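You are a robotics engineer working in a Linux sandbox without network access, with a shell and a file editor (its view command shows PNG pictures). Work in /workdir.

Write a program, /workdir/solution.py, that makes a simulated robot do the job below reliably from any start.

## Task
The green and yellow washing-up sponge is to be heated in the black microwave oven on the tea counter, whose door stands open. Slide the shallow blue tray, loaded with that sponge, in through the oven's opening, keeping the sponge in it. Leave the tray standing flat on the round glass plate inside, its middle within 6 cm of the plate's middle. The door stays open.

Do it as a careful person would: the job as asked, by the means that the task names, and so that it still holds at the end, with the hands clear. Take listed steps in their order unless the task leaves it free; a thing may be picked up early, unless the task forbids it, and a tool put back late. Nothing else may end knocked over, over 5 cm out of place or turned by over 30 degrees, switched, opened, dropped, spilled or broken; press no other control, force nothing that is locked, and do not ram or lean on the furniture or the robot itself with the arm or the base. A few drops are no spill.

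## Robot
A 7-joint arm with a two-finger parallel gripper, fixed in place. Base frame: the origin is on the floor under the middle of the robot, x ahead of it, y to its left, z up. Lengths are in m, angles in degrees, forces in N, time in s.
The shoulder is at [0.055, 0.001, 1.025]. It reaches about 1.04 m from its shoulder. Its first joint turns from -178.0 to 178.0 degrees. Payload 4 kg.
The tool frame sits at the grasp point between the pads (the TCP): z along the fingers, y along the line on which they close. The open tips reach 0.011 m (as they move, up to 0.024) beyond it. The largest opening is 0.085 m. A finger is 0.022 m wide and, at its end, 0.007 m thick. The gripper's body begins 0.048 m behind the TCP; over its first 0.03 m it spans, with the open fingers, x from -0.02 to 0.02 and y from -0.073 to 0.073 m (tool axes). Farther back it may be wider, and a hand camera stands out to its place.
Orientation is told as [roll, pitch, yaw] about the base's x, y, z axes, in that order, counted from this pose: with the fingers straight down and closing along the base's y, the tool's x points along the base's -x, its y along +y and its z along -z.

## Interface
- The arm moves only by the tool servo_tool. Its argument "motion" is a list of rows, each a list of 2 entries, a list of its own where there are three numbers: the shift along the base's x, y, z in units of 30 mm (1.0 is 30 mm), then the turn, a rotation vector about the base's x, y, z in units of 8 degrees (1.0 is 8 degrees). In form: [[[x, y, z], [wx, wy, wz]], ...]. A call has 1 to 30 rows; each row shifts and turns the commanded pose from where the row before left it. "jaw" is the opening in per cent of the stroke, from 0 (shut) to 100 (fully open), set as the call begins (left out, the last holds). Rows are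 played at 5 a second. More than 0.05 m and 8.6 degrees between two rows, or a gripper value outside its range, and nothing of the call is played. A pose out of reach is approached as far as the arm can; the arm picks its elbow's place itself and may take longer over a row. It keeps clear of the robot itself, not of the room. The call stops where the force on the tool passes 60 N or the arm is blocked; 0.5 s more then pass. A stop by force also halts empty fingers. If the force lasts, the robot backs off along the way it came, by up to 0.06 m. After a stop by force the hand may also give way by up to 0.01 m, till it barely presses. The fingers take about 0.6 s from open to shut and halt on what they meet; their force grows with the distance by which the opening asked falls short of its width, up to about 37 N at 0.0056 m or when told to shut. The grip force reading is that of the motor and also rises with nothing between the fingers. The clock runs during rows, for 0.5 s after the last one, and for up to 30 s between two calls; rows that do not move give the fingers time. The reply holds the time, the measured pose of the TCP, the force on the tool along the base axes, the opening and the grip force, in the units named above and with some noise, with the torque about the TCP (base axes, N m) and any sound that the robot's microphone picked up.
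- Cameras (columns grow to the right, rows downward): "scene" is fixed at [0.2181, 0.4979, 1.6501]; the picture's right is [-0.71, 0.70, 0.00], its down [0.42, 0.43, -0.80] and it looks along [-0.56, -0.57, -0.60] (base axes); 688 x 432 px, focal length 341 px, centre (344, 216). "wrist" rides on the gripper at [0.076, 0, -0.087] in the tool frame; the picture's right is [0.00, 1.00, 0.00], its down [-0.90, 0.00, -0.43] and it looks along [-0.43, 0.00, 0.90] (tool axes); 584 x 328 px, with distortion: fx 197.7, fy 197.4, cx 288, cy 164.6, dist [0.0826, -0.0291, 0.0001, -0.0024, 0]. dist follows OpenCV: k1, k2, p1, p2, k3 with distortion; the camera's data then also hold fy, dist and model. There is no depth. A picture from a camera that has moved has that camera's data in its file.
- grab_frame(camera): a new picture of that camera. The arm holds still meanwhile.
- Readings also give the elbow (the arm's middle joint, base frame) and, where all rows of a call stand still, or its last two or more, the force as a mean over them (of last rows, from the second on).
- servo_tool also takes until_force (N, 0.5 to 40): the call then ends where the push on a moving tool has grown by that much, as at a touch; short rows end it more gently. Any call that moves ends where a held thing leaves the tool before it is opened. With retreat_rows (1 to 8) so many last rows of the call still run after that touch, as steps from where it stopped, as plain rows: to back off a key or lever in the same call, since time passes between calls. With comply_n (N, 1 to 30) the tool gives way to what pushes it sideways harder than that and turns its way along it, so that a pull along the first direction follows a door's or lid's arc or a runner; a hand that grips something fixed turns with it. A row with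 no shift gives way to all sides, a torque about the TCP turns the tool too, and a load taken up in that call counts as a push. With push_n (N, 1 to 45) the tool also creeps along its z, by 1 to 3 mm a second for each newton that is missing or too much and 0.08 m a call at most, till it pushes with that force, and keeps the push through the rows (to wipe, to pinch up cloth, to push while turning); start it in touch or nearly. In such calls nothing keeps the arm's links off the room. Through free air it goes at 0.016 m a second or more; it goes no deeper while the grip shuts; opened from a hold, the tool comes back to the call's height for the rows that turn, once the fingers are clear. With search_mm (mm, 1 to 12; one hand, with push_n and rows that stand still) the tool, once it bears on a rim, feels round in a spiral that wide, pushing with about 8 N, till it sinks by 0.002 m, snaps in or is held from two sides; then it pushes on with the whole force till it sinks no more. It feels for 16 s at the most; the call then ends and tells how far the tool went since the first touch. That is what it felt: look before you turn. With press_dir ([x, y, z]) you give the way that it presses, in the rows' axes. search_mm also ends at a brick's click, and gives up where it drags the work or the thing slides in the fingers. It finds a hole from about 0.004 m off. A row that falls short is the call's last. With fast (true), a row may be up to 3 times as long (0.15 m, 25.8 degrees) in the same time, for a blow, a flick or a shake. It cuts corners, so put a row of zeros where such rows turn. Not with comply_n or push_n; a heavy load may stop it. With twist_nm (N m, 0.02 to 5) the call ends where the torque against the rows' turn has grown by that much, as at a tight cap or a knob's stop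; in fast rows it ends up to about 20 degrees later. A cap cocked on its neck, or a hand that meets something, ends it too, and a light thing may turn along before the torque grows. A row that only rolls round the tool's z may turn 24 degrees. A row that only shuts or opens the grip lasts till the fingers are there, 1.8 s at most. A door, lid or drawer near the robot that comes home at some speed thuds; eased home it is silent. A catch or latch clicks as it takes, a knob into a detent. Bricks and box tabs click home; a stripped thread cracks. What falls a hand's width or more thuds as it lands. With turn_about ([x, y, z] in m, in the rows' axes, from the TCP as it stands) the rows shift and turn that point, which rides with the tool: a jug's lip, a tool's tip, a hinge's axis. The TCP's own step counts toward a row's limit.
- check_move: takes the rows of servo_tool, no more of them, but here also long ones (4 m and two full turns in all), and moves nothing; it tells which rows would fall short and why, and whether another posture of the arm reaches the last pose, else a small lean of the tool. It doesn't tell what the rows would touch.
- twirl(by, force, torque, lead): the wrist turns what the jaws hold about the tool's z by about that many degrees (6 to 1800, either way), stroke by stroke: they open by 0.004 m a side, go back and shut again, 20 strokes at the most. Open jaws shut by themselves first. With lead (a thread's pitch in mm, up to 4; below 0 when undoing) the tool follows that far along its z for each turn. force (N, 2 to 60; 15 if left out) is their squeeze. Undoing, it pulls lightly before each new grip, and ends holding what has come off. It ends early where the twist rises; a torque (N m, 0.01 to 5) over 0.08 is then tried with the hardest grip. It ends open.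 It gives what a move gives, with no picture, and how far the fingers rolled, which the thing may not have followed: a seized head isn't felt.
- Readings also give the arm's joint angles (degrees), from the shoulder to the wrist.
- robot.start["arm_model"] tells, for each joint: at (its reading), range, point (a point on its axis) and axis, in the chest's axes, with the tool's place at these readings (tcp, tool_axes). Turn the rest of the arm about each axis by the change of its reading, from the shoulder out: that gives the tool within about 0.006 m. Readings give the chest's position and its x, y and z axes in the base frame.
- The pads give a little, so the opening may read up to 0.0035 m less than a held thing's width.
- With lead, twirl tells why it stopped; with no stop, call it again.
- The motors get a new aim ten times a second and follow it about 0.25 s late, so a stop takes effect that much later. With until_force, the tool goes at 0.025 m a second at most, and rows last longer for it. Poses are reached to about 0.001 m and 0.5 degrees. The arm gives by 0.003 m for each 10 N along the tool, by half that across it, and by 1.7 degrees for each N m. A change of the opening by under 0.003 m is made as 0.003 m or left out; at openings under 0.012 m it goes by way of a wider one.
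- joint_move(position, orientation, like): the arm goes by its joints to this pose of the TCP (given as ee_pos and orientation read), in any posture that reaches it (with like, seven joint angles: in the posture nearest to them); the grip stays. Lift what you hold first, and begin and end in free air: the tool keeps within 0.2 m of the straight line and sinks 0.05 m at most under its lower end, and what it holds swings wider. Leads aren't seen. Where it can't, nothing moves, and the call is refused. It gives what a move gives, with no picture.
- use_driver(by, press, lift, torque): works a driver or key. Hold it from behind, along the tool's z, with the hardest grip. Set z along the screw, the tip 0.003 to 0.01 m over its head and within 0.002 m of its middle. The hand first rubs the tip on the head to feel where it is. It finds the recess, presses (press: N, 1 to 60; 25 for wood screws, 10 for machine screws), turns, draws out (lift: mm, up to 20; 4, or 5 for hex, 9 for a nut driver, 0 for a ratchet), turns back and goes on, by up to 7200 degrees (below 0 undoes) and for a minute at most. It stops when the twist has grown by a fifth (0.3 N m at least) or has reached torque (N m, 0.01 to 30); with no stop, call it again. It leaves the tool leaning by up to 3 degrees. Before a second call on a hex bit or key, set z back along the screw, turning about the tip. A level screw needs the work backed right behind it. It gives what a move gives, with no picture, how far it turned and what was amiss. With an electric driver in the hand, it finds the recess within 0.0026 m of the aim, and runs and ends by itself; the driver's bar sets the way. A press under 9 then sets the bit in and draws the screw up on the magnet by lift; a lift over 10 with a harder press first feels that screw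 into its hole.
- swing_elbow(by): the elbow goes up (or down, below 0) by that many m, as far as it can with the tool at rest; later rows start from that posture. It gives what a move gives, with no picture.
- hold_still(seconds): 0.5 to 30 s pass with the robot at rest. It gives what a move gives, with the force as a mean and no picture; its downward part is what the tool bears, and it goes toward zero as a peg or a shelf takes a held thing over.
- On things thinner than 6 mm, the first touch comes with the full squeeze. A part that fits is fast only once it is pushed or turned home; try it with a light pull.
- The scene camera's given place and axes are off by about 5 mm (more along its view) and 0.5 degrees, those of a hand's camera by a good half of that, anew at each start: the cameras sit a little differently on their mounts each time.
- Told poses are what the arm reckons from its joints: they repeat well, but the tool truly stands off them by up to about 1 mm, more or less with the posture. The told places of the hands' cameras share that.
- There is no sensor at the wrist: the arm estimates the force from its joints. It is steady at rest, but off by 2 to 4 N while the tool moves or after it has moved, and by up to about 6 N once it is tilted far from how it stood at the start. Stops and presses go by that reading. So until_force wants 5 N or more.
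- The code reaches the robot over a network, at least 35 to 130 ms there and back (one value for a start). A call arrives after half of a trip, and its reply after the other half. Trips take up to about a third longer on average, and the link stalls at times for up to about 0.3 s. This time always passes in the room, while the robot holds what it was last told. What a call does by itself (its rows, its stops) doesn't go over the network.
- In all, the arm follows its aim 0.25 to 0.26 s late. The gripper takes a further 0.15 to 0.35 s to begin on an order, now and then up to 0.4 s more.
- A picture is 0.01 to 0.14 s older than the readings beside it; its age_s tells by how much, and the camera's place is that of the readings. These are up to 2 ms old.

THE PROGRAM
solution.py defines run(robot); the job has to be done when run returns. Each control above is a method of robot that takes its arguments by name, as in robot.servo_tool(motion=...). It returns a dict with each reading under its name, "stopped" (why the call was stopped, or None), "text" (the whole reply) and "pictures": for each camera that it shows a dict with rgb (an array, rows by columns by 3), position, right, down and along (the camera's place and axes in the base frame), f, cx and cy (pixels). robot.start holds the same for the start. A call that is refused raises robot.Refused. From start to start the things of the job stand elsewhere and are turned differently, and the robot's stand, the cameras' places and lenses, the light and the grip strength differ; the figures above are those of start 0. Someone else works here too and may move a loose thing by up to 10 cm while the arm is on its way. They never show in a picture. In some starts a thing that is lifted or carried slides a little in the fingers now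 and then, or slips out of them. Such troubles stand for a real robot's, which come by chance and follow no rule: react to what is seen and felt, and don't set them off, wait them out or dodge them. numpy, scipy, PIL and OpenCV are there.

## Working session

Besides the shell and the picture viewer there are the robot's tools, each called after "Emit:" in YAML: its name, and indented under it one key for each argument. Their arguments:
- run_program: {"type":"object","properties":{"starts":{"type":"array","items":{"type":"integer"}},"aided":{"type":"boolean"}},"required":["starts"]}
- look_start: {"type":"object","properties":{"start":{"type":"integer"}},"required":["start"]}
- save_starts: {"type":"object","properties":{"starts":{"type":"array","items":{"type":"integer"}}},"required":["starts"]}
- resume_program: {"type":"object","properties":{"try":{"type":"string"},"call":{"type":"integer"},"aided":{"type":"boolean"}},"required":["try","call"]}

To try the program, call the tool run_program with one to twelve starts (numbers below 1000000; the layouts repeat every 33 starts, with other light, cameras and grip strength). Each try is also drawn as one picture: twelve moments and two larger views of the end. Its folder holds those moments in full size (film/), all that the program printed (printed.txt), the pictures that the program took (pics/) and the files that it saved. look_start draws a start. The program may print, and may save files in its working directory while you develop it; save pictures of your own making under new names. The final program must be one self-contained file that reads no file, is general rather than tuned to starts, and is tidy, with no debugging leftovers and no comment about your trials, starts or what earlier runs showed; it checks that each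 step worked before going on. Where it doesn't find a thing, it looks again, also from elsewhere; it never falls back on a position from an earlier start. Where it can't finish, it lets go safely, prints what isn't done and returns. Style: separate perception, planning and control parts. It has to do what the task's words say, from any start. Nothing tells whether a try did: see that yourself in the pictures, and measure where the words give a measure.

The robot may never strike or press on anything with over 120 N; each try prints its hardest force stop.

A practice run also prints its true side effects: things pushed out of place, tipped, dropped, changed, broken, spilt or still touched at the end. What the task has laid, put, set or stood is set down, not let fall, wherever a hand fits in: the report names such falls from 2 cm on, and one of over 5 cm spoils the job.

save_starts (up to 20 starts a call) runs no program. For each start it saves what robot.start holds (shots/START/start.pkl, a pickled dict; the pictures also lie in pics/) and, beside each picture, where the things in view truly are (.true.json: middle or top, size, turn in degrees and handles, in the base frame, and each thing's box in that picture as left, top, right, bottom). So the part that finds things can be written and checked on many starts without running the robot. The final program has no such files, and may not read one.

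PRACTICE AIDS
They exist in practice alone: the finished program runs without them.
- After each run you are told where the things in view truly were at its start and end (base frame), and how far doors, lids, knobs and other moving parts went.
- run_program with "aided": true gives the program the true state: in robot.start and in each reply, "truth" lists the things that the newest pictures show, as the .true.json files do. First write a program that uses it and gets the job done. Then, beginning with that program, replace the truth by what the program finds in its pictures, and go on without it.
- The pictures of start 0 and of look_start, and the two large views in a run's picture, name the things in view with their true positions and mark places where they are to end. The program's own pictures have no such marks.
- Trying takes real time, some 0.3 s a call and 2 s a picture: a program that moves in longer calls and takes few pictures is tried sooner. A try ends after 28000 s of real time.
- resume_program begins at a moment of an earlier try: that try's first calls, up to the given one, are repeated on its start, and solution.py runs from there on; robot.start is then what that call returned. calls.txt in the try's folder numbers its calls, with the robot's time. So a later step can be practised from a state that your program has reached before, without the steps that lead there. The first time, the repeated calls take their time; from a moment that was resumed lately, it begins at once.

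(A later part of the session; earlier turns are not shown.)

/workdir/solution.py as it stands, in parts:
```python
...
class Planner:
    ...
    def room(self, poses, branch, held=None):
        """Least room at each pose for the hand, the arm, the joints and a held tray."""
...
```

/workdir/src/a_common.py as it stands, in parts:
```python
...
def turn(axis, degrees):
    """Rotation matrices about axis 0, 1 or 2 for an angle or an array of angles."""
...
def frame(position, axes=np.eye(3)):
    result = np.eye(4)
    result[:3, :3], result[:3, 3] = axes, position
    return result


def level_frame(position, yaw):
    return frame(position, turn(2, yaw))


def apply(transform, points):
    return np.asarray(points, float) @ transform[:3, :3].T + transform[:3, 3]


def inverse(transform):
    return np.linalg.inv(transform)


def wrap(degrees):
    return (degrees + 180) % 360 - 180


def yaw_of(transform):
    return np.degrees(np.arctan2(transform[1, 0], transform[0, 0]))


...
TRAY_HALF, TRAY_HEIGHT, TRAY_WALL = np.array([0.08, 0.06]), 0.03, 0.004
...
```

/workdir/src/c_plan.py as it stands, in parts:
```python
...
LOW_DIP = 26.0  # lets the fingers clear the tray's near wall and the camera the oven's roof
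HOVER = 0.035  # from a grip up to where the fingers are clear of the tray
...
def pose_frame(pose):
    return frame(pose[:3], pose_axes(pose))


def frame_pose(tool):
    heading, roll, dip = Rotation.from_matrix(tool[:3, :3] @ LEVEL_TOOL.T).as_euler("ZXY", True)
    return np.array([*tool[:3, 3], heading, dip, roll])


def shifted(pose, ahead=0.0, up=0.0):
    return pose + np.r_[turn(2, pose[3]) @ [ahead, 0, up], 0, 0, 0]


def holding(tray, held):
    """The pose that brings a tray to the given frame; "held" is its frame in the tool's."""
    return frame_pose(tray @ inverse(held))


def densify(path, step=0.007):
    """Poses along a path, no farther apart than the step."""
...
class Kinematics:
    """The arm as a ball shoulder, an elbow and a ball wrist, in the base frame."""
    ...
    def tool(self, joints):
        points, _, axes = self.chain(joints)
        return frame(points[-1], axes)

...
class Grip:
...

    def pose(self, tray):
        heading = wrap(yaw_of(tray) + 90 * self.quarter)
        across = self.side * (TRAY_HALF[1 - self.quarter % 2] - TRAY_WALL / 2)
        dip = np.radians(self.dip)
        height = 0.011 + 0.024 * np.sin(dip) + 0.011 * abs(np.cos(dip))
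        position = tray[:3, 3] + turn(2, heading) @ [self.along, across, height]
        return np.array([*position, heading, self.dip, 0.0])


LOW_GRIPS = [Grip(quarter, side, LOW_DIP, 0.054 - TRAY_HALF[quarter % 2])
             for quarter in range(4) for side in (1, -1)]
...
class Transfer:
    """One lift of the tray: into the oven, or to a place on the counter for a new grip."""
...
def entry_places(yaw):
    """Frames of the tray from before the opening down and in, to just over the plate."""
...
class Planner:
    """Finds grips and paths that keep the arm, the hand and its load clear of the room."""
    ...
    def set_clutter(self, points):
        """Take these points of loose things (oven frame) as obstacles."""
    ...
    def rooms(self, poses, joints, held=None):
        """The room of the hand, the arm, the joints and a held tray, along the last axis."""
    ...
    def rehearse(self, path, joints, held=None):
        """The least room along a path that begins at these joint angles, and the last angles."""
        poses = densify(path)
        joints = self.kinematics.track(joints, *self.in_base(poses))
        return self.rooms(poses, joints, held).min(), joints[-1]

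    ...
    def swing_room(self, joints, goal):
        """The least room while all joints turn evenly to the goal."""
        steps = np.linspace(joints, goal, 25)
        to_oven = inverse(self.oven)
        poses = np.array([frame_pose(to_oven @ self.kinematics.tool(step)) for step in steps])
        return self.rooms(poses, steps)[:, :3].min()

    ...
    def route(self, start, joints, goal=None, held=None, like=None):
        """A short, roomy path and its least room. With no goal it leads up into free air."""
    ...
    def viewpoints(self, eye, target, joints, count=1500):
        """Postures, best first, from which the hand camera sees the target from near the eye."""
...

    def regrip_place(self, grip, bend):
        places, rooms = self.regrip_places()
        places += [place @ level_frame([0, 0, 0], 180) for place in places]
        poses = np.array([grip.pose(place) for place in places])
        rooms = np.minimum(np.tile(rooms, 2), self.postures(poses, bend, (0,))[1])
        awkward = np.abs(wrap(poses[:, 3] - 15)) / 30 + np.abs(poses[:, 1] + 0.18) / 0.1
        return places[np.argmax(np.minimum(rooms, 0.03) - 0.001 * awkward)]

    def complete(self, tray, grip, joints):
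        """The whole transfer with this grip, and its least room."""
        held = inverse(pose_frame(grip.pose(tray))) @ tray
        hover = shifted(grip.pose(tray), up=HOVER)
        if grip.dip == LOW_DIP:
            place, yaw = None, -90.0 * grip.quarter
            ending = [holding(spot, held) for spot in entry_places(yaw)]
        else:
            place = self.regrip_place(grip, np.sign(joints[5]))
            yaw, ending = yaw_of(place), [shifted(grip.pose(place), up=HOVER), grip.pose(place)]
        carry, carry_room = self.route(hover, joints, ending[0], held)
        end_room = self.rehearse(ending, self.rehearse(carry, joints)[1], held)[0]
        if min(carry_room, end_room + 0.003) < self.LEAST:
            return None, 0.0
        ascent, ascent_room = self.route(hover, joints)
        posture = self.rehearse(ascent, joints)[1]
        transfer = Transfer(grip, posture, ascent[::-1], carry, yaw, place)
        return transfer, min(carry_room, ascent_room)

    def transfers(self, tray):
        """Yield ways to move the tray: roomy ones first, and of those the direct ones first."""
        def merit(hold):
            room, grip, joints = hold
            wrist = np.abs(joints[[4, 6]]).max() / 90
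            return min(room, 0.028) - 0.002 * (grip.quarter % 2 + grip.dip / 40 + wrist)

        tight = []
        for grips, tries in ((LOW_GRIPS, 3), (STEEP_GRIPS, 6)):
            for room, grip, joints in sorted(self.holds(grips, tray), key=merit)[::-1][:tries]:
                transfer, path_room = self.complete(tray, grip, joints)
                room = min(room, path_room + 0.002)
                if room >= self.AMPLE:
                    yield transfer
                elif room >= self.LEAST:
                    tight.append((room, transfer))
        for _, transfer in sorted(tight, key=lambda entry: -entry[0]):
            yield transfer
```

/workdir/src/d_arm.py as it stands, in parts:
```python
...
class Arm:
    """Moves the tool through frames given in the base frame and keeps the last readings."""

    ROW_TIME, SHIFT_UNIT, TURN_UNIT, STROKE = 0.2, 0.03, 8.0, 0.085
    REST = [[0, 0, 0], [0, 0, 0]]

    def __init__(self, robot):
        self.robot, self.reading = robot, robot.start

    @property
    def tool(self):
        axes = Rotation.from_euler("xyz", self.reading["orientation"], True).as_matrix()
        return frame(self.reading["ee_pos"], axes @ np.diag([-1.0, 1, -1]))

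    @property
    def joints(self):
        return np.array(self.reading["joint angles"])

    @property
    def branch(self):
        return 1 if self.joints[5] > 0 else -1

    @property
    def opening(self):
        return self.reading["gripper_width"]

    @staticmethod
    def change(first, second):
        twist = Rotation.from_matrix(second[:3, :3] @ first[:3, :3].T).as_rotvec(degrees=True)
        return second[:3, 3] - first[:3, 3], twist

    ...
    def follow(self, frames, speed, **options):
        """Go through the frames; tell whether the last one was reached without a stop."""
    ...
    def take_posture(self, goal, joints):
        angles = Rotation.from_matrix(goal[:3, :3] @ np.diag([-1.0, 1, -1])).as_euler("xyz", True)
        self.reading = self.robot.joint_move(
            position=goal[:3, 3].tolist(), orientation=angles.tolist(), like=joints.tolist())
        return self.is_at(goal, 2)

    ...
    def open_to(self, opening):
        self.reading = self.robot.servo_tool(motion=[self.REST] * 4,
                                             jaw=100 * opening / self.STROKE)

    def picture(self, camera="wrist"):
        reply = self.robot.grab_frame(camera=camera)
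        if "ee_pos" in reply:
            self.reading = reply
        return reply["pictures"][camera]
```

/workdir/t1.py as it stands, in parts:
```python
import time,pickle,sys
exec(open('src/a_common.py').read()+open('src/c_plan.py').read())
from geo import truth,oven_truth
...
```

```bash
cd /workdir; python3 - <<'E'
s=open('src/c_plan.py').read()
a=s.index("    def pose(self, tray):");b=s.index("LOW_GRIPS = ")
s=s[:a]+'''    @property
    def held(self):
        """The tray's frame in the tool frame."""
        heading, dip = 90.0 * self.quarter, np.radians(self.dip)
        across = self.side * (TRAY_HALF[1 - self.quarter % 2] - TRAY_WALL / 2)
        height = 0.011 + 0.024 * np.sin(dip) + 0.011 * abs(np.cos(dip))
        position = turn(2, heading) @ [self.along, across, height]
        return inverse(pose_frame([*position, heading, self.dip, 0.0]))

    def pose(self, tray):
        return holding(tray, self.held)


'''+s[b:]
s=s.replace('''    def regrip_place(self, grip, bend):
''','''    def regrip_place(self, grip, heading, bend):
        """The place that suits both this grip and the low one that is to follow."""
''').replace("np.abs(wrap(poses[:, 3] - 15)) / 30 +","(wrap(poses[:, 3] - heading) / 30) ** 2 +")
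a=s.index("    def complete(");b=s.index("    def transfers(")
s=s[:a]+'''    def lift_off(self, pose, joints, held):
        """A pose over the grip that also takes the tray away from what it stands close to."""
        shifts = np.array([(x, y, HOVER, 0, 0, 0) for x in (0, -0.01, 0.01)
                           for y in (0, -0.008, 0.008, -0.016, 0.016)])
        strain = self.strain(self.rooms(pose + shifts, np.tile(joints, (len(shifts), 1)), held))
        return pose + shifts[np.argmin(strain + 100 * np.linalg.norm(shifts[:, :2], axis=1))]

    def complete(self, tray, grip, joints):
        """The whole transfer with this grip, and its least room."""
        held, hover = grip.held, shifted(grip.pose(tray), up=HOVER)
        if grip.dip == LOW_DIP:
            place, yaw = None, -90.0 * grip.quarter
            ending = [grip.pose(spot) for spot in entry_places(yaw)]
        else:
            place = self.regrip_place(grip, hover[3], np.sign(joints[5]))
            yaw, ending = yaw_of(place), [shifted(grip.pose(place), up=HOVER), grip.pose(place)]
        lifted = self.lift_off(grip.pose(tray), joints, held)
        lifted_joints = self.rehearse([hover, lifted], joints)[1]
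        carry, carry_room = self.route(lifted, lifted_joints, ending[0], held)
        end_room = self.rehearse(ending, self.rehearse(carry, lifted_joints)[1], held)[0]
        if min(carry_room, end_room + 0.003) < self.LEAST:
            return None, 0.0
        ascent, ascent_room = self.route(hover, joints)
        posture = self.rehearse(ascent, joints)[1]
        transfer = Transfer(grip, posture, ascent[::-1], carry, yaw, place)
        return transfer, min(carry_room, ascent_room)

'''+s[b:]
open('src/c_plan.py','w').write(s)
E
export OMP_NUM_THREADS=1 OPENBLAS_NUM_THREADS=1; python3 t1.py 5 10 27 > v/o1 & python3 t1.py 29 8 24 7 > v/o2; wait; cat v/o1 v/o2
cat > src/x_aided.py <<'E'

def run(robot):
    arm=Arm(robot);K=Kinematics(robot.start);T=robot.truth
    do=T['microwave door'];pv=np.array(do['pivot']);h=np.array(do['handles'][0])-pv
    oven=level_frame([pv[0],pv[1],.9],np.degrees(np.arctan2(h[1],h[0]))-163.15)
    P=Planner(K,oven,100)
    def tray():
        arm.picture();t=T['ticket tray']
        return inverse(oven)@level_frame(np.array(t['centre'])-[0,0,.015],t['yaw'])
    def here(): return frame_pose(inverse(oven)@arm.tool)
    def go(path,speed,**k): return arm.follow([oven@pose_frame(p) for p in densify(path,.03)[1:]],speed,**k)
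    def jm(q):
        try: return arm.take_posture(K.tool(np.array(q,float)),np.array(q,float))
        except robot.Refused as e: print('REFUSED',q,e)
    t=arm.tool;d=t[:3,3]-K.shoulder;az=np.degrees(np.arctan2(d[1],d[0]))
    up=t.copy();up[2,3]=max(t[2,3],1.24)
    arm.follow([up],.15);arm.open_to(.017)
    jm([min(az,45),-5,0,75,0,52,0]);arm.picture();arm.picture('scene')
    for eye,target in (([-.17,-.18,.37],[.04,-.2,.15]),([-.17,.07,.40],[-.06,.15,0])):
        for q in P.viewpoints(np.array(eye),np.array(target),arm.joints):
            print('swing',P.swing_room(arm.joints,q))
            if P.swing_room(arm.joints,q)>.02 and jm(q): break
        print('view',here());tr=tray()
    m=tr[:3,3]+[.02,.169,0]
    pts=[m+[.039*np.cos(a),.039*np.sin(a),z] for a in np.arange(0,6.3,.1) for z in np.arange(0,.096,.005)]+[m+[0,y,z] for y in np.arange(-.077,0,.005) for z in np.arange(0.02,.09,.005)]
    P.set_clutter(np.array(pts))
    for attempt in range(4):
        print('TRAY',tr[:3,3],yaw_of(tr))
        X=next(P.transfers(tr),None)
        if X is None: print('NO PLAN');return
        print(X.grip,'swing',P.swing_room(arm.joints,X.posture),X.posture)
        if not jm(X.posture): return
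        tray()
        D=densify(X.descent);k=np.argmax(D[:,2]<.14)
        print('rehearse',P.rehearse(X.descent,arm.joints))
        go(D[:k+1],.12);t2=tray()
        if np.abs(t2-tr).max()<.01: go(D[k:],.08);t2=tray()
        if np.abs(t2-tr).max()>.01:
            print('MOVED',t2[:3,3],yaw_of(t2));go(P.route(here(),arm.joints)[0],.12);tr=tray();continue
        g=X.grip.pose(t2);held=X.grip.held
        go([here(),g],.025,until_force=10)
        arm.open_to(0);tray()
        ok=go([here(),X.carry[0]],.04);tray()
        for p in X.carry[1:]:
            if ok: ok=go([here(),p],.12)
            t=T['ticket tray'];print('   inhand',apply(inverse(arm.tool@held),t['centre'])-[0,0,.015])
        tray()
        if not ok:
            print('LOST',arm.reading['text']);arm.picture('scene');go(P.route(here(),arm.joints)[0],.12);tray();return
        if X.place is not None:
            go([here(),X.grip.pose(X.place)],.02,until_force=8);arm.open_to(.017);go([here(),shifted(here(),up=HOVER)],.04);tray()
            go(P.route(here(),arm.joints)[0],.12);tr=tray();continue
        e=[holding(s,held) for s in entry_places(X.yaw)]
        go([here()]+e[1:3],.05);tray()
        go([here()]+e[3:],.025,until_force=10);tray()
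        go([here(),shifted(e[-1],0,-.011)],.01,until_force=7)
        t=T['ticket tray'];print('   inhand',apply(inverse(arm.tool@held),t['centre'])-[0,0,.015])
        arm.open_to(.015)
        p=here()
        go([p,shifted(p,0,.012),shifted(p,-.03,.018),shifted(p,-.06,.026),shifted(p,-.09,.03)],.025,until_force=10);tray()
        go([here(),shifted(p,-.18,.08)],.08);tray();return
E
cat src/a_common.py src/c_plan.py src/d_arm.py src/x_aided.py src/z_dev.py > solution.py
cat >> src/z_dev.py <<'E'
import builtins,io
_log=open('log.txt','w')
def print(*a,**k): builtins.print(*a,file=_log,flush=True)
E
cat src/a_common.py src/c_plan.py src/d_arm.py src/x_aided.py src/z_dev.py > solution.py
```

```text
5 1 1 88 -0.02 (array([-0.075, -0.14 ]), 10) desc 0.014 carry [0.024 0.133 0.049 0.032 0.018 0.013] tilt 21 [  88.   62.  -32.   20. -152.  -99. -150.] 21s
10 1 1 75 0.025 (array([-0.11, -0.2 ]), 0) desc 0.019 carry [0.032 0.139 0.053 0.041 0.023 0.026] tilt 16 [ 50.  56.   0.  32. -10.  81.  41.] 9s
27 0 1 62 -0.02 (array([-0.11, -0.29]), 30) desc 0.029 carry [0.027 0.144 0.084 0.035 0.03  0.031] tilt 0 [ 86.  37. -24.  78.  44.  57. -73.] 11s
29 1 1 88 0.025 (array([-0.11, -0.2 ]), 0) desc 0.023 carry [0.034 0.133 0.063 0.166 0.017 0.019] tilt 23 [-38.  53.  -0.  37.  -1.  88.  34.] 24s
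8 0 1 62 -0.02 (array([-0.09, -0.26]), 10) desc 0.026 carry [0.024 0.144 0.079 0.059 0.017 0.037] tilt 0 [-49.  30.  -2.  88.  29.  46. -63.] 4s
24 1 1 75 0.025 (array([-0.11, -0.29]), 40) desc 0.034 carry [0.05  0.139 0.064 0.03  0.023 0.022] tilt 11 [ 88.  47. -19.  52.   6.  70.  33.] 2s
7 0 1 62 -0.02 (array([-0.09, -0.23]), 10) desc 0.033 carry [0.029 0.144 0.095 0.028 0.029 0.048] tilt 0 [ 67.  28. -31.  95.  46.  47. -69.] 3s
```

```bash
cd /workdir && ls && wc -l src/* && cat src/a_common.py
```

```text
base.py
ex1.py
g1.py
g2.py
g3.py
g4.py
g5.py
g6.py
geo.py
mont.py
pics
runs
shots
showsn.py
solution.py
src
start0
t1.py
t2.py
t3.py
tab.py
tab2.py
v
   87 src/a_common.py
  452 src/c_plan.py
   94 src/d_arm.py
   61 src/x_aided.py
   22 src/x_probe.py
   27 src/z_dev.py
  743 total
"""Put the blue tray with the sponge on the glass plate of the open microwave oven.

The hand pinches a side wall of the tray at a low dip, so that hand and camera fit through the
opening. Lengths are in m and angles in degrees; a "frame" is a 4 x 4 rigid transform.
"""
import itertools
from dataclasses import dataclass

import cv2
import numpy as np
from scipy import ndimage
from scipy.optimize import least_squares
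from scipy.spatial.transform import Rotation

# ======================================================================================
# Geometry and the shapes of the things
# ======================================================================================


class Unfinished(Exception):
    """The job cannot be carried on; the message says why."""


def turn(axis, degrees):
    """Rotation matrices about axis 0, 1 or 2 for an angle or an array of angles."""
    angle = np.radians(degrees)
    i, j = (axis + 1) % 3, (axis + 2) % 3
    matrix = np.zeros(np.shape(angle) + (3, 3))
    matrix[..., axis, axis] = 1
    matrix[..., i, i] = matrix[..., j, j] = np.cos(angle)
    matrix[..., j, i] = np.sin(angle)
    matrix[..., i, j] = -matrix[..., j, i]
    return matrix


def frame(position, axes=np.eye(3)):
    result = np.eye(4)
    result[:3, :3], result[:3, 3] = axes, position
    return result


def level_frame(position, yaw):
    return frame(position, turn(2, yaw))


def apply(transform, points):
    return np.asarray(points, float) @ transform[:3, :3].T + transform[:3, 3]


def inverse(transform):
    return np.linalg.inv(transform)


def wrap(degrees):
    return (degrees + 180) % 360 - 180


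def yaw_of(transform):
    return np.degrees(np.arctan2(transform[1, 0], transform[0, 0]))


def tilt_of(transform):
    return np.degrees(np.arccos(np.clip(transform[2, 2], -1, 1)))


def corners(box):
    """The eight corners of a box given as its x, y and z ranges."""
    return np.array(list(itertools.product(*box)), float)


# Oven frame: origin on the counter under the door's hinge, x into the oven, y to the left.
OVEN_FRONT, OVEN_BACK, OVEN_RIGHT, OVEN_BOTTOM, OVEN_TOP = 0.033, 0.355, -0.452, 0.014, 0.264
OPENING_Y, OPENING_Z = (-0.331, -0.030), (0.038, 0.242)
BODY = ((OVEN_FRONT, OVEN_BACK), (OVEN_RIGHT, 0.0), (OVEN_BOTTOM, OVEN_TOP))
PANEL = ((0.002, OVEN_FRONT), (OVEN_RIGHT, -0.345), (OVEN_BOTTOM, OVEN_TOP))
DIALS = ((-0.030, 0.002), (-0.425, -0.380), (0.075, 0.215))
DOOR = ((0.0, 0.028), (-0.345, 0.0), (OVEN_BOTTOM, 0.262))
DOOR_HANDLE = ((-0.047, 0.0), (-0.326, -0.309), (0.055, 0.227))
DOOR_OPEN = 100.0
PLATE_MIDDLE, PLATE_RADIUS = np.array([0.179, -0.181, 0.052]), 0.135
COUNTER = ((-0.21, 0.39), (-0.50, 1.00), (-0.04, 0.0))

# Tray frame: origin in the middle of its underside, x along its length.
TRAY_HALF, TRAY_HEIGHT, TRAY_WALL = np.array([0.08, 0.06]), 0.03, 0.004
TRAY = ((-0.08, 0.08), (-0.06, 0.06), (0.0, TRAY_HEIGHT))
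SPONGE = ((-0.045, 0.045), (-0.03, 0.03), (0.0, 0.03))
HAND_CAMERA = np.array([0.076, 0.0, -0.087])  # in the tool frame
```

```bash
cd /workdir && cat src/c_plan.py
```

```text
# ======================================================================================
# Planning. A "pose" is (x, y, z, heading, dip, roll) of the tool in the oven frame.
# ======================================================================================

LEVEL_TOOL = np.array([[0.0, 0, 1], [0, -1, 0], [1, 0, 0]])  # fingers along x, camera on top
POSE_SCALE = np.array([1, 1, 1, 0.003, 0.003, 0.003])  # metres that a degree is worth
LOW_DIP = 26.0  # lets the fingers clear the tray's near wall and the camera the oven's roof
HOVER = 0.035  # from a grip up to where the fingers are clear of the tray
OVERHEAD = OVEN_TOP + 0.10  # from this height on the hand is in free air


def mirrored(balls):
    return np.array(sorted({(x, s * y, z, r) for x, y, z, r in balls for s in (1, -1)}))


# Balls (x, y, z, radius) that cover the nearly shut hand (tool frame) and the tray (its frame).
HAND_BALLS = mirrored([
    (0, 0.007, 0.013, 0.013), (0, 0.008, -0.005, 0.014), (0, 0.020, -0.028, 0.021),
    (0, 0.035, -0.050, 0.021), (0, 0.048, -0.068, 0.020), (0, 0, -0.075, 0.030),
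    (0, 0.010, -0.100, 0.038), (0, 0, -0.130, 0.040), (0, 0, -0.160, 0.041),
    (0, 0, -0.190, 0.041), (0, 0, -0.220, 0.041), (0, 0, -0.250, 0.045), (0, 0, -0.280, 0.052),
    (-0.043, 0, -0.090, 0.016), (-0.043, 0, -0.106, 0.016),
    (0.079, 0, -0.099, 0.021), (0.060, 0, -0.150, 0.020), (0.060, 0.030, -0.150, 0.020)])
TRAY_BALLS = np.array(
    [(x, y, 0.015, 0.015) for x in np.linspace(-0.066, 0.066, 5)
     for y in np.linspace(-0.046, 0.046, 4)] + [(*point, 0.0) for point in corners(TRAY)])
# The camera mast of the robot's stand, in the base frame.
MAST_AXIS, MAST_RADIUS = np.array([-0.06, 0.18]), 0.028
MAST_HEAD = ((-0.08, 0.05), (0.10, 0.26), (1.48, 1.59))


def pose_axes(poses):
    poses = np.asarray(poses, float)
    return turn(2, poses[..., 3]) @ turn(0, poses[..., 5]) @ turn(1, poses[..., 4]) @ LEVEL_TOOL


def pose_frame(pose):
    return frame(pose[:3], pose_axes(pose))


def frame_pose(tool):
    heading, roll, dip = Rotation.from_matrix(tool[:3, :3] @ LEVEL_TOOL.T).as_euler("ZXY", True)
    return np.array([*tool[:3, 3], heading, dip, roll])


def shifted(pose, ahead=0.0, up=0.0):
    return pose + np.r_[turn(2, pose[3]) @ [ahead, 0, up], 0, 0, 0]


def holding(tray, held):
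    """The pose that brings a tray to the given frame; "held" is its frame in the tool's."""
    return frame_pose(tray @ inverse(held))


def densify(path, step=0.007):
    """Poses along a path, no farther apart than the step."""
    result = [np.asarray(path[0], float)]
    for pose in path[1:]:
        change = pose - result[-1]
        change[3] = wrap(change[3])
        count = int(np.linalg.norm(change * POSE_SCALE) / step) + 1
        result.extend(result[-1] + np.outer(np.arange(1, count + 1) / count, change))
    return np.array(result)


def box_distance(x, y, z, box):
    gaps = [np.maximum(low - value, value - high) for value, (low, high) in zip((x, y, z), box)]
    outside = np.sqrt(sum(np.maximum(gap, 0) ** 2 for gap in gaps))
    return outside + np.minimum(np.maximum(np.maximum(gaps[0], gaps[1]), gaps[2]), 0)


class Kinematics:
    """The arm as a ball shoulder, an elbow and a ball wrist, in the base frame."""

    AXES = ((2, 1), (1, 1), (2, -1), (1, 1), (2, -1), (1, 1), (2, -1))

    def __init__(self, start):
        model = start["arm_model"]
        points = np.array([*model["point"], model["tcp"]]) + start["chest position"]
        self.shoulder = np.array([*points[0, :2], points[1, 2]])
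        self.upper, self.fore, self.hand = np.linalg.norm(np.diff(points[1::2], axis=0), axis=1)
        self.limits = np.array(model["range"])

    def chain(self, joints):
        """A point on each joint's axis followed by the TCP, the joints' axes, the tool's axes."""
        lengths = (0, 0, self.upper, 0, self.fore, 0, self.hand)
        points, axes, link = [self.shoulder + 0 * joints[..., :3]], [], np.eye(3)
        for index, ((axis, sign), length) in enumerate(zip(self.AXES, lengths)):
            link = link @ turn(axis, sign * joints[..., index])
            axes.append(sign * link[..., axis])
            points.append(points[-1] + length * link[..., 2])
        return np.stack(points, -2), np.stack(axes, -2), link * [-1, -1, 1]

    def tool(self, joints):
        points, _, axes = self.chain(joints)
        return frame(points[-1], axes)

    def solve(self, position, axes, bend, swivel):
        """Joint angles for a sign of the wrist's bend and a swivel of the elbow from the top."""
        def ball_joint(matrix, sign):
            return [np.arctan2(sign * matrix[..., 1, 2], sign * matrix[..., 0, 2]),
                    sign * np.arccos(np.clip(matrix[..., 2, 2], -1, 1)),
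                    np.arctan2(sign * matrix[..., 2, 1], -sign * matrix[..., 2, 0])]

        x, y, z = np.moveaxis(position - self.hand * axes[..., 2] - self.shoulder, -1, 0)
        excess = x * x + y * y + z * z - self.upper ** 2 - self.fore ** 2
        fold = np.arccos(np.clip(excess / (2 * self.upper * self.fore), -1, 1))
        bearing, slope, lift = np.degrees([
            np.arctan2(y, x), np.arctan2(np.hypot(x, y), z),
            np.arctan2(self.fore * np.sin(fold), self.upper + self.fore * np.cos(fold))])
        upper = turn(2, bearing) @ turn(1, slope) @ turn(2, swivel) @ turn(1, -lift)
        wrist = np.swapaxes(upper @ turn(1, np.degrees(fold)), -1, -2) @ axes * [-1, -1, 1]
        angles = ball_joint(upper, np.where(slope < lift, -1, 1)) + [fold] + ball_joint(wrist, bend)
        return np.degrees(np.stack(angles, -1)) * [sign for _, sign in self.AXES]

    def track(self, joints, positions, axes):
        """The joint angles along a run of tool poses, moved least, as the robot moves them."""
        joints = joints + np.zeros(positions.shape[:-2] + (7,))
        result = []
        for step in range(positions.shape[-2]):
            points, pivots, tool = self.chain(joints)
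            levers = points[..., -1:, :] - points[..., :-1, :]
            rates = np.concatenate([np.cross(pivots, levers), pivots], -1)
            twist = axes[..., step, :, :] @ np.swapaxes(tool, -1, -2)
            twist = (twist - np.swapaxes(twist, -1, -2))[..., (2, 0, 1), (1, 2, 0)] / 2
            error = np.concatenate([positions[..., step, :] - points[..., -1, :], twist], -1)
            gram = np.swapaxes(rates, -1, -2) @ rates + 1e-4 * np.eye(6)
            joints = joints + np.degrees(rates @ np.linalg.solve(gram, error[..., None]))[..., 0]
            result.append(joints)
        return np.stack(result, -2)

    def link_balls(self, joints):
        """Centres and radii of balls that cover the upper arm, elbow, forearm and wrist."""
        points, pivots, _ = self.chain(joints)
        elbow, wrist = points[..., 3, :], points[..., 5, :]
        balls = [(elbow + share * (self.shoulder - elbow), 0.055) for share in (0.2, 0.35, 0.5)]
        balls += [(elbow + side * pivots[..., 3, :], 0.058) for side in (-0.03, 0.03)]
        balls += [(elbow + share * (wrist - elbow), radius) for share, radius in (
            (0.2, 0.062), (0.37, 0.053), (0.53, 0.047), (0.68, 0.047), (0.83, 0.054))]
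        balls += [(wrist + side * pivots[..., 5, :], 0.045) for side in (-0.025, 0.025)]
        centres, radii = zip(*balls)
        return np.stack(centres, -2), np.array(radii)

    def joint_room(self, joints):
        """How far the joints are from their ends, as a length."""
        spare = np.minimum(joints - self.limits[:, 0], self.limits[:, 1] - joints)
        return np.minimum((spare * [2, 2, 2, 4, 1.5, 3, 1.5]).min(-1), joints[..., 3] - 6) / 1000


@dataclass(frozen=True)
class Grip:
    """A pinch of the left (side 1) or right (-1) wall, seen so many quarter turns from x."""
    quarter: int
    side: int
    dip: float
    along: float

    @property
    def held(self):
        """The tray's frame in the tool frame."""
        heading, dip = 90.0 * self.quarter, np.radians(self.dip)
        across = self.side * (TRAY_HALF[1 - self.quarter % 2] - TRAY_WALL / 2)
        height = 0.011 + 0.024 * np.sin(dip) + 0.011 * abs(np.cos(dip))
        position = turn(2, heading) @ [self.along, across, height]
        return inverse(pose_frame([*position, heading, self.dip, 0.0]))

    def pose(self, tray):
        return holding(tray, self.held)


LOW_GRIPS = [Grip(quarter, side, LOW_DIP, 0.054 - TRAY_HALF[quarter % 2])
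             for quarter in range(4) for side in (1, -1)]
STEEP_GRIPS = [Grip(quarter, side, dip, along) for quarter in range(4) for side in (1, -1)
               for dip in (38, 50, 62, 75, 88, 100, 115) for along in (-0.02, 0.0, 0.025)]


@dataclass
class Transfer:
    """One lift of the tray: into the oven, or to a place on the counter for a new grip."""
    grip: Grip
    posture: np.ndarray  # joint angles at the top of the descent
    descent: list
    carry: list
    yaw: float  # of the tray, where it is set down
    place: np.ndarray = None


def entry_places(yaw):
    """Frames of the tray from before the opening down and in, to just over the plate."""
    nose = apply(level_frame([0, 0, 0], yaw), corners(TRAY))[:, 0].max()
    x, y, z = PLATE_MIDDLE
    places = [(OVEN_FRONT - nose - 0.015, z + 0.10), (0.02, z + 0.04), (0.07, z + 0.013),
              (x - 0.02, z + 0.011)]
    lag = max(TRAY_HALF[0] - nose, 0)
    return [level_frame([depth - lag, y, height], yaw) for depth, height in places]


class Planner:
    """Finds grips and paths that keep the arm, the hand and its load clear of the room."""

    LOW, HIGH, CELL = np.array([-0.65, -0.65, 0.0]), np.array([0.40, 0.70, 0.50]), 0.005
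    WANTED, AMPLE, LEAST = 0.045, 0.017, 0.007  # room to the nearest obstacle

    def __init__(self, kinematics, oven, door_angle):
        self.kinematics, self.oven = kinematics, oven
        self.shoulder = apply(inverse(oven), kinematics.shoulder)
        self.random = np.random.default_rng(0)
        x, y, z = np.ix_(*(np.arange(low, high, self.CELL).astype(np.float32)
                           for low, high in zip(self.LOW, self.HIGH)))
        depth, width, _ = BODY
        boxes = [PANEL, DIALS, (depth, width, (-0.1, OPENING_Z[0])),
                 (depth, width, (OPENING_Z[1], OVEN_TOP)),
                 (depth, (OVEN_RIGHT, OPENING_Y[0]), (0, OVEN_TOP)),
                 (depth, (OPENING_Y[1], 0), (0, OVEN_TOP)),
                 ((OVEN_BACK - 0.035, OVEN_BACK), width, (0, OVEN_TOP)),
                 ((PLATE_MIDDLE[0] - PLATE_RADIUS, OVEN_BACK), width, (0, PLATE_MIDDLE[2]))]
        cos, sin, _ = turn(2, door_angle)[:, 0].astype(np.float32)
        swung = (cos * x - sin * y, sin * x + cos * y, z)
        self.fixed = np.minimum(box_distance(*swung, DOOR), box_distance(*swung, DOOR_HANDLE))
        for box in boxes:
            self.fixed = np.minimum(self.fixed, box_distance(x, y, z, np.float32(box)))
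        self.field = self.fixed

    # ---- room

    def set_clutter(self, points):
        """Take these points of loose things (oven frame) as obstacles."""
        cells = np.round((points - self.LOW) / self.CELL).astype(int)
        cells = cells[((cells >= 0) & (cells < self.fixed.shape)).all(1)]
        self.field = self.fixed.copy()
        if len(cells):
            low = np.maximum(cells.min(0) - 22, 0)
            part = self.field[tuple(map(slice, low, cells.max(0) + 23))]
            free = np.ones(part.shape, bool)
            free[tuple((cells - low).T)] = False
            np.minimum(part, ndimage.distance_transform_edt(free) * self.CELL, out=part)

    def distance(self, points):
        cells = np.moveaxis((points - self.LOW) / self.CELL, -1, 0)
        return ndimage.map_coordinates(self.field, cells, order=1, mode="nearest")

    def in_base(self, poses):
        return apply(self.oven, poses[..., :3]), self.oven[:3, :3] @ pose_axes(poses)

    def rooms(self, poses, joints, held=None):
        """The room of the hand, the arm, the joints and a held tray, along the last axis."""
        axes = np.swapaxes(pose_axes(poses), -1, -2)
        hand, radii = poses[..., None, :3] + HAND_BALLS[:, :3] @ axes, HAND_BALLS[:, 3]
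        parts = [self.distance(hand) - radii, 3 * (hand[..., 2] - radii)]
        links, radii = self.kinematics.link_balls(joints)
        mast = np.minimum(np.linalg.norm(links[..., :2] - MAST_AXIS, axis=-1) - MAST_RADIUS,
                          box_distance(*np.moveaxis(links, -1, 0), MAST_HEAD))
        links = apply(inverse(self.oven), links)
        parts += [np.minimum(self.distance(links), links[..., 2]) - radii, mast - radii]
        if held is not None:
            load = poses[..., None, :3] + apply(held, TRAY_BALLS[:, :3]) @ axes
            radii = TRAY_BALLS[:, 3]
            parts.append(np.minimum(self.distance(load), load[..., 2] + 0.02) - radii)
        wrist = poses[..., :3] - self.kinematics.hand * axes[..., 2, :] - self.shoulder
        reach = self.kinematics.upper + self.kinematics.fore - np.linalg.norm(wrist, axis=-1)
        joint_room = np.minimum(self.kinematics.joint_room(joints), 2 * reach)
        return np.stack([part.min(-1) for part in parts] + [joint_room], -1)

    def rehearse(self, path, joints, held=None):
        """The least room along a path that begins at these joint angles, and the last angles."""
        poses = densify(path)
        joints = self.kinematics.track(joints, *self.in_base(poses))
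        return self.rooms(poses, joints, held).min(), joints[-1]

    def postures(self, poses, bend, swivels=(0, -15, 15, -30, 30, -50, 50)):
        """For each pose the roomiest joint angles with this bend of the wrist, and their room."""
        joints = np.array([self.kinematics.solve(*self.in_base(poses), bend, swivel)
                           for swivel in swivels])
        rooms = np.array([self.rooms(poses, angles) for angles in joints])
        strain = self.strain(rooms) + 0.01 * np.abs(swivels)[:, None]
        choice = strain.argmin(0), np.arange(len(poses))
        return joints[choice], rooms[choice].min(-1)

    def strain(self, rooms):
        lack = np.maximum(1 - rooms / self.WANTED, 0)
        return 30 * (lack * np.minimum(lack, 1.5) ** 3).sum(-1)

    def swing_room(self, joints, goal):
        """The least room while all joints turn evenly to the goal."""
        steps = np.linspace(joints, goal, 25)
        to_oven = inverse(self.oven)
        poses = np.array([frame_pose(to_oven @ self.kinematics.tool(step)) for step in steps])
        return self.rooms(poses, steps)[:, :3].min()

    # ---- paths

    def route(self, start, joints, goal=None, held=None, like=None):
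        """A short, roomy path and its least room. With no goal it leads up into free air."""
        end = np.r_[start[:2], max(OVERHEAD, start[2]), start[3:]] if goal is None else goal.copy()
        end[3] = start[3] + wrap(end[3] - start[3])
        best = [start, end]
        best_room = self.rehearse(best, joints, held)[0]
        enough = min(0.022, self.rooms(start, joints, held).min() - 0.002)
        if best_room >= enough:
            return best, best_room
        seeds = [] if like is None else [np.array([*like[1:-1], end])]
        across = goal is not None and start[1] * end[1] < 0
        for radial in (0.0, 0.5, 1.0):
            seed = start + np.outer([0, 0.1, 0.5, 0.9, 1, 1] if across else np.arange(1, 7) / 6,
                                    end - start)
            if across:
                seed[1:4, 2] = OVEN_TOP + 0.085
                seed[[0, 4], 2] = (seed[[0, 4], 2] + seed[2, 2]) / 2
            ease = radial * np.array([0, 0.7, 1, 0.7, 0.3, 0] if goal is not None
                                     else [0, 0.1, 0.3, 0.6, 0.9, 1])
            outward = seed[:, :2] - self.shoulder[:2]
            bearing = np.degrees(np.arctan2(outward[:, 1], outward[:, 0]))
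            seed[:, 3] += ease * np.clip(wrap(bearing - seed[:, 3]), -35, 35)
            seed[:, 4] -= ease * np.clip(seed[:, 4] - 45, 0, 40 if held is None else 20)
            seed[:, 0] -= ease * np.clip(seed[:, 0] + 0.12, 0, 0.1)
            seeds.append(seed)
        for seed in seeds:
            path = self.improve(start, joints, seed, goal is None, held)
            room = self.rehearse(path, joints, held)[0]
            if room > best_room:
                best, best_room = path, room
            if best_room >= min(enough, self.AMPLE):
                break
        return best, best_room

    def improve(self, start, joints, vias, free_end, held, count=60):
        """Cross-entropy search over the poses of a path."""
        spread = np.tile([0.025, 0.025, 0.025, 10, 6, 4], (len(vias), 1))
        spread[-1] *= np.array([1, 1, 0, 1, 1, 1]) * free_end
        shares = np.arange(1, 8)[:, None] / 7
        best = vias
        for _ in range(40):
            tries = vias + spread * self.random.standard_normal((count,) + vias.shape)
            tries[0], tries[1] = best, vias
            paths = np.concatenate([np.tile(start, (count, 1, 1)), tries], 1)
            legs = np.diff(paths, axis=1)
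            lengths = np.linalg.norm(legs * POSE_SCALE, axis=-1)
            poses = (paths[:, :-1, None] + shares * legs[:, :, None]).reshape(count, -1, 6)
            angles = self.kinematics.track(joints, *self.in_base(poses))
            strain = 1 + self.strain(self.rooms(poses, angles, held))
            if held is not None:
                axes = pose_axes(poses)
                tilt = np.degrees(np.arccos(np.clip(axes[..., 2, :] @ held[:3, 2], -1, 1)))
                overhang = COUNTER[0][0] + 0.09 - poses[..., 0] - axes[..., 0, :] @ held[:3, 3]
                strain += tilt / 5 + (tilt / 16) ** 4 + 40 * np.maximum(overhang, 0)
            weights = np.repeat(lengths + 0.03, len(shares), axis=1) / len(shares)
            travel = np.abs(np.diff(angles, axis=1)).max(-1)
            cost = ((weights * strain).sum(1) + 0.1 * strain[:, -1] + 2 * (lengths ** 2).sum(1)
                    + 1e-4 * (travel * np.minimum(travel, 30)).sum(1))
            elite = tries[np.argsort(cost)[:count // 6]]
            spread = 0.7 * spread + 0.3 * np.sqrt(((elite - vias) ** 2).mean(0))
            best, vias = elite[0], elite.mean(0)
        return [start, *best]

    def viewpoints(self, eye, target, joints, count=1500):
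        """Postures, best first, from which the hand camera sees the target from near the eye."""
        poses = self.random.uniform([-0.1, -0.1, -0.05, -30, 15, 0], [0.1, 0.1, 0.05, 100, 85, 0],
                                    (count, 6))
        poses[:, :3] *= self.random.uniform(0, 1.5, (count, 1))
        off = np.linalg.norm(poses[:, :3], axis=1)
        poses[:, :3] += eye
        poses[:, 2] = np.maximum(poses[:, 2], OVERHEAD)
        sight = np.einsum("ni,nij->nj", target - poses[:, :3], pose_axes(poses)) - HAND_CAMERA
        sight /= np.linalg.norm(sight, axis=1, keepdims=True)
        cost = (off / 0.04) ** 2 + (((sight - [-0.12, 0, 1]) / [0.1, 0.25, 0.1]) ** 2).sum(1)
        angles, costs = [], []
        for bend in (1, -1):
            postures, rooms = self.postures(poses, bend, (0, -25, 25))
            angles.extend(postures)
            costs.extend(cost + 3 * self.strain(rooms[:, None])
                         + np.abs(postures - joints).max(1) / 40)
        return [angles[index] for index in np.argsort(costs)[:6]]

    # ---- transfers

    def holds(self, grips, tray):
        """(room, grip, joint angles over the grip) of the grips that the arm can take."""
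        poses = np.array([grip.pose(tray) for grip in grips])
        result = []
        for bend in (-1, 1):
            for grip, pose, joints, room in zip(grips, poses, *self.postures(poses, bend)):
                if room >= self.LEAST:
                    room, joints = self.rehearse([pose, shifted(pose, up=HOVER)], joints)
                    result.append((room, grip, joints))
        return result

    def regrip_places(self):
        """Frames on the counter before the oven, and the room for a low grip at each."""
        places = [level_frame([x, y, 0], yaw) for x in (-0.11, -0.09, -0.075)
                  for y in np.arange(-0.29, -0.10, 0.03) for yaw in (-20, -10, 0, 10, 20, 30, 40)]
        own = [(self.distance(apply(place, TRAY_BALLS[:, :3])) - TRAY_BALLS[:, 3]).min()
               for place in places]
        rooms = [self.postures(np.array([grip.pose(place) for place in places]), -1, (0,))[1]
                 for grip in LOW_GRIPS[:2]]
        return places, np.minimum(own, np.max(rooms, 0))

    def regrip_place(self, grip, heading, bend):
        """The place that suits both this grip and the low one that is to follow."""
        places, rooms = self.regrip_places()
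        places += [place @ level_frame([0, 0, 0], 180) for place in places]
        poses = np.array([grip.pose(place) for place in places])
        rooms = np.minimum(np.tile(rooms, 2), self.postures(poses, bend, (0,))[1])
        awkward = (wrap(poses[:, 3] - heading) / 30) ** 2 + np.abs(poses[:, 1] + 0.18) / 0.1
        return places[np.argmax(np.minimum(rooms, 0.03) - 0.001 * awkward)]

    def lift_off(self, pose, joints, held):
        """A pose over the grip that also takes the tray away from what it stands close to."""
        shifts = np.array([(x, y, HOVER, 0, 0, 0) for x in (0, -0.01, 0.01)
                           for y in (0, -0.008, 0.008, -0.016, 0.016)])
        strain = self.strain(self.rooms(pose + shifts, np.tile(joints, (len(shifts), 1)), held))
        return pose + shifts[np.argmin(strain + 100 * np.linalg.norm(shifts[:, :2], axis=1))]

    def complete(self, tray, grip, joints):
        """The whole transfer with this grip, and its least room."""
        held, hover = grip.held, shifted(grip.pose(tray), up=HOVER)
        if grip.dip == LOW_DIP:
            place, yaw = None, -90.0 * grip.quarter
            ending = [grip.pose(spot) for spot in entry_places(yaw)]
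        else:
            place = self.regrip_place(grip, hover[3], np.sign(joints[5]))
            yaw, ending = yaw_of(place), [shifted(grip.pose(place), up=HOVER), grip.pose(place)]
        lifted = self.lift_off(grip.pose(tray), joints, held)
        lifted_joints = self.rehearse([hover, lifted], joints)[1]
        carry, carry_room = self.route(lifted, lifted_joints, ending[0], held)
        end_room = self.rehearse(ending, self.rehearse(carry, lifted_joints)[1], held)[0]
        if min(carry_room, end_room + 0.003) < self.LEAST:
            return None, 0.0
        ascent, ascent_room = self.route(hover, joints)
        posture = self.rehearse(ascent, joints)[1]
        transfer = Transfer(grip, posture, ascent[::-1], carry, yaw, place)
        return transfer, min(carry_room, ascent_room)

    def transfers(self, tray):
        """Yield ways to move the tray: roomy ones first, and of those the direct ones first."""
        def merit(hold):
            room, grip, joints = hold
            wrist = np.abs(joints[[4, 6]]).max() / 90
            return min(room, 0.028) - 0.002 * (grip.quarter % 2 + grip.dip / 40 + wrist)

        tight = []
        for grips, tries in ((LOW_GRIPS, 3), (STEEP_GRIPS, 6)):
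            for room, grip, joints in sorted(self.holds(grips, tray), key=merit)[::-1][:tries]:
                transfer, path_room = self.complete(tray, grip, joints)
                room = min(room, path_room + 0.002)
                if room >= self.AMPLE:
                    yield transfer
                elif room >= self.LEAST:
                    tight.append((room, transfer))
        for _, transfer in sorted(tight, key=lambda entry: -entry[0]):
            yield transfer
```

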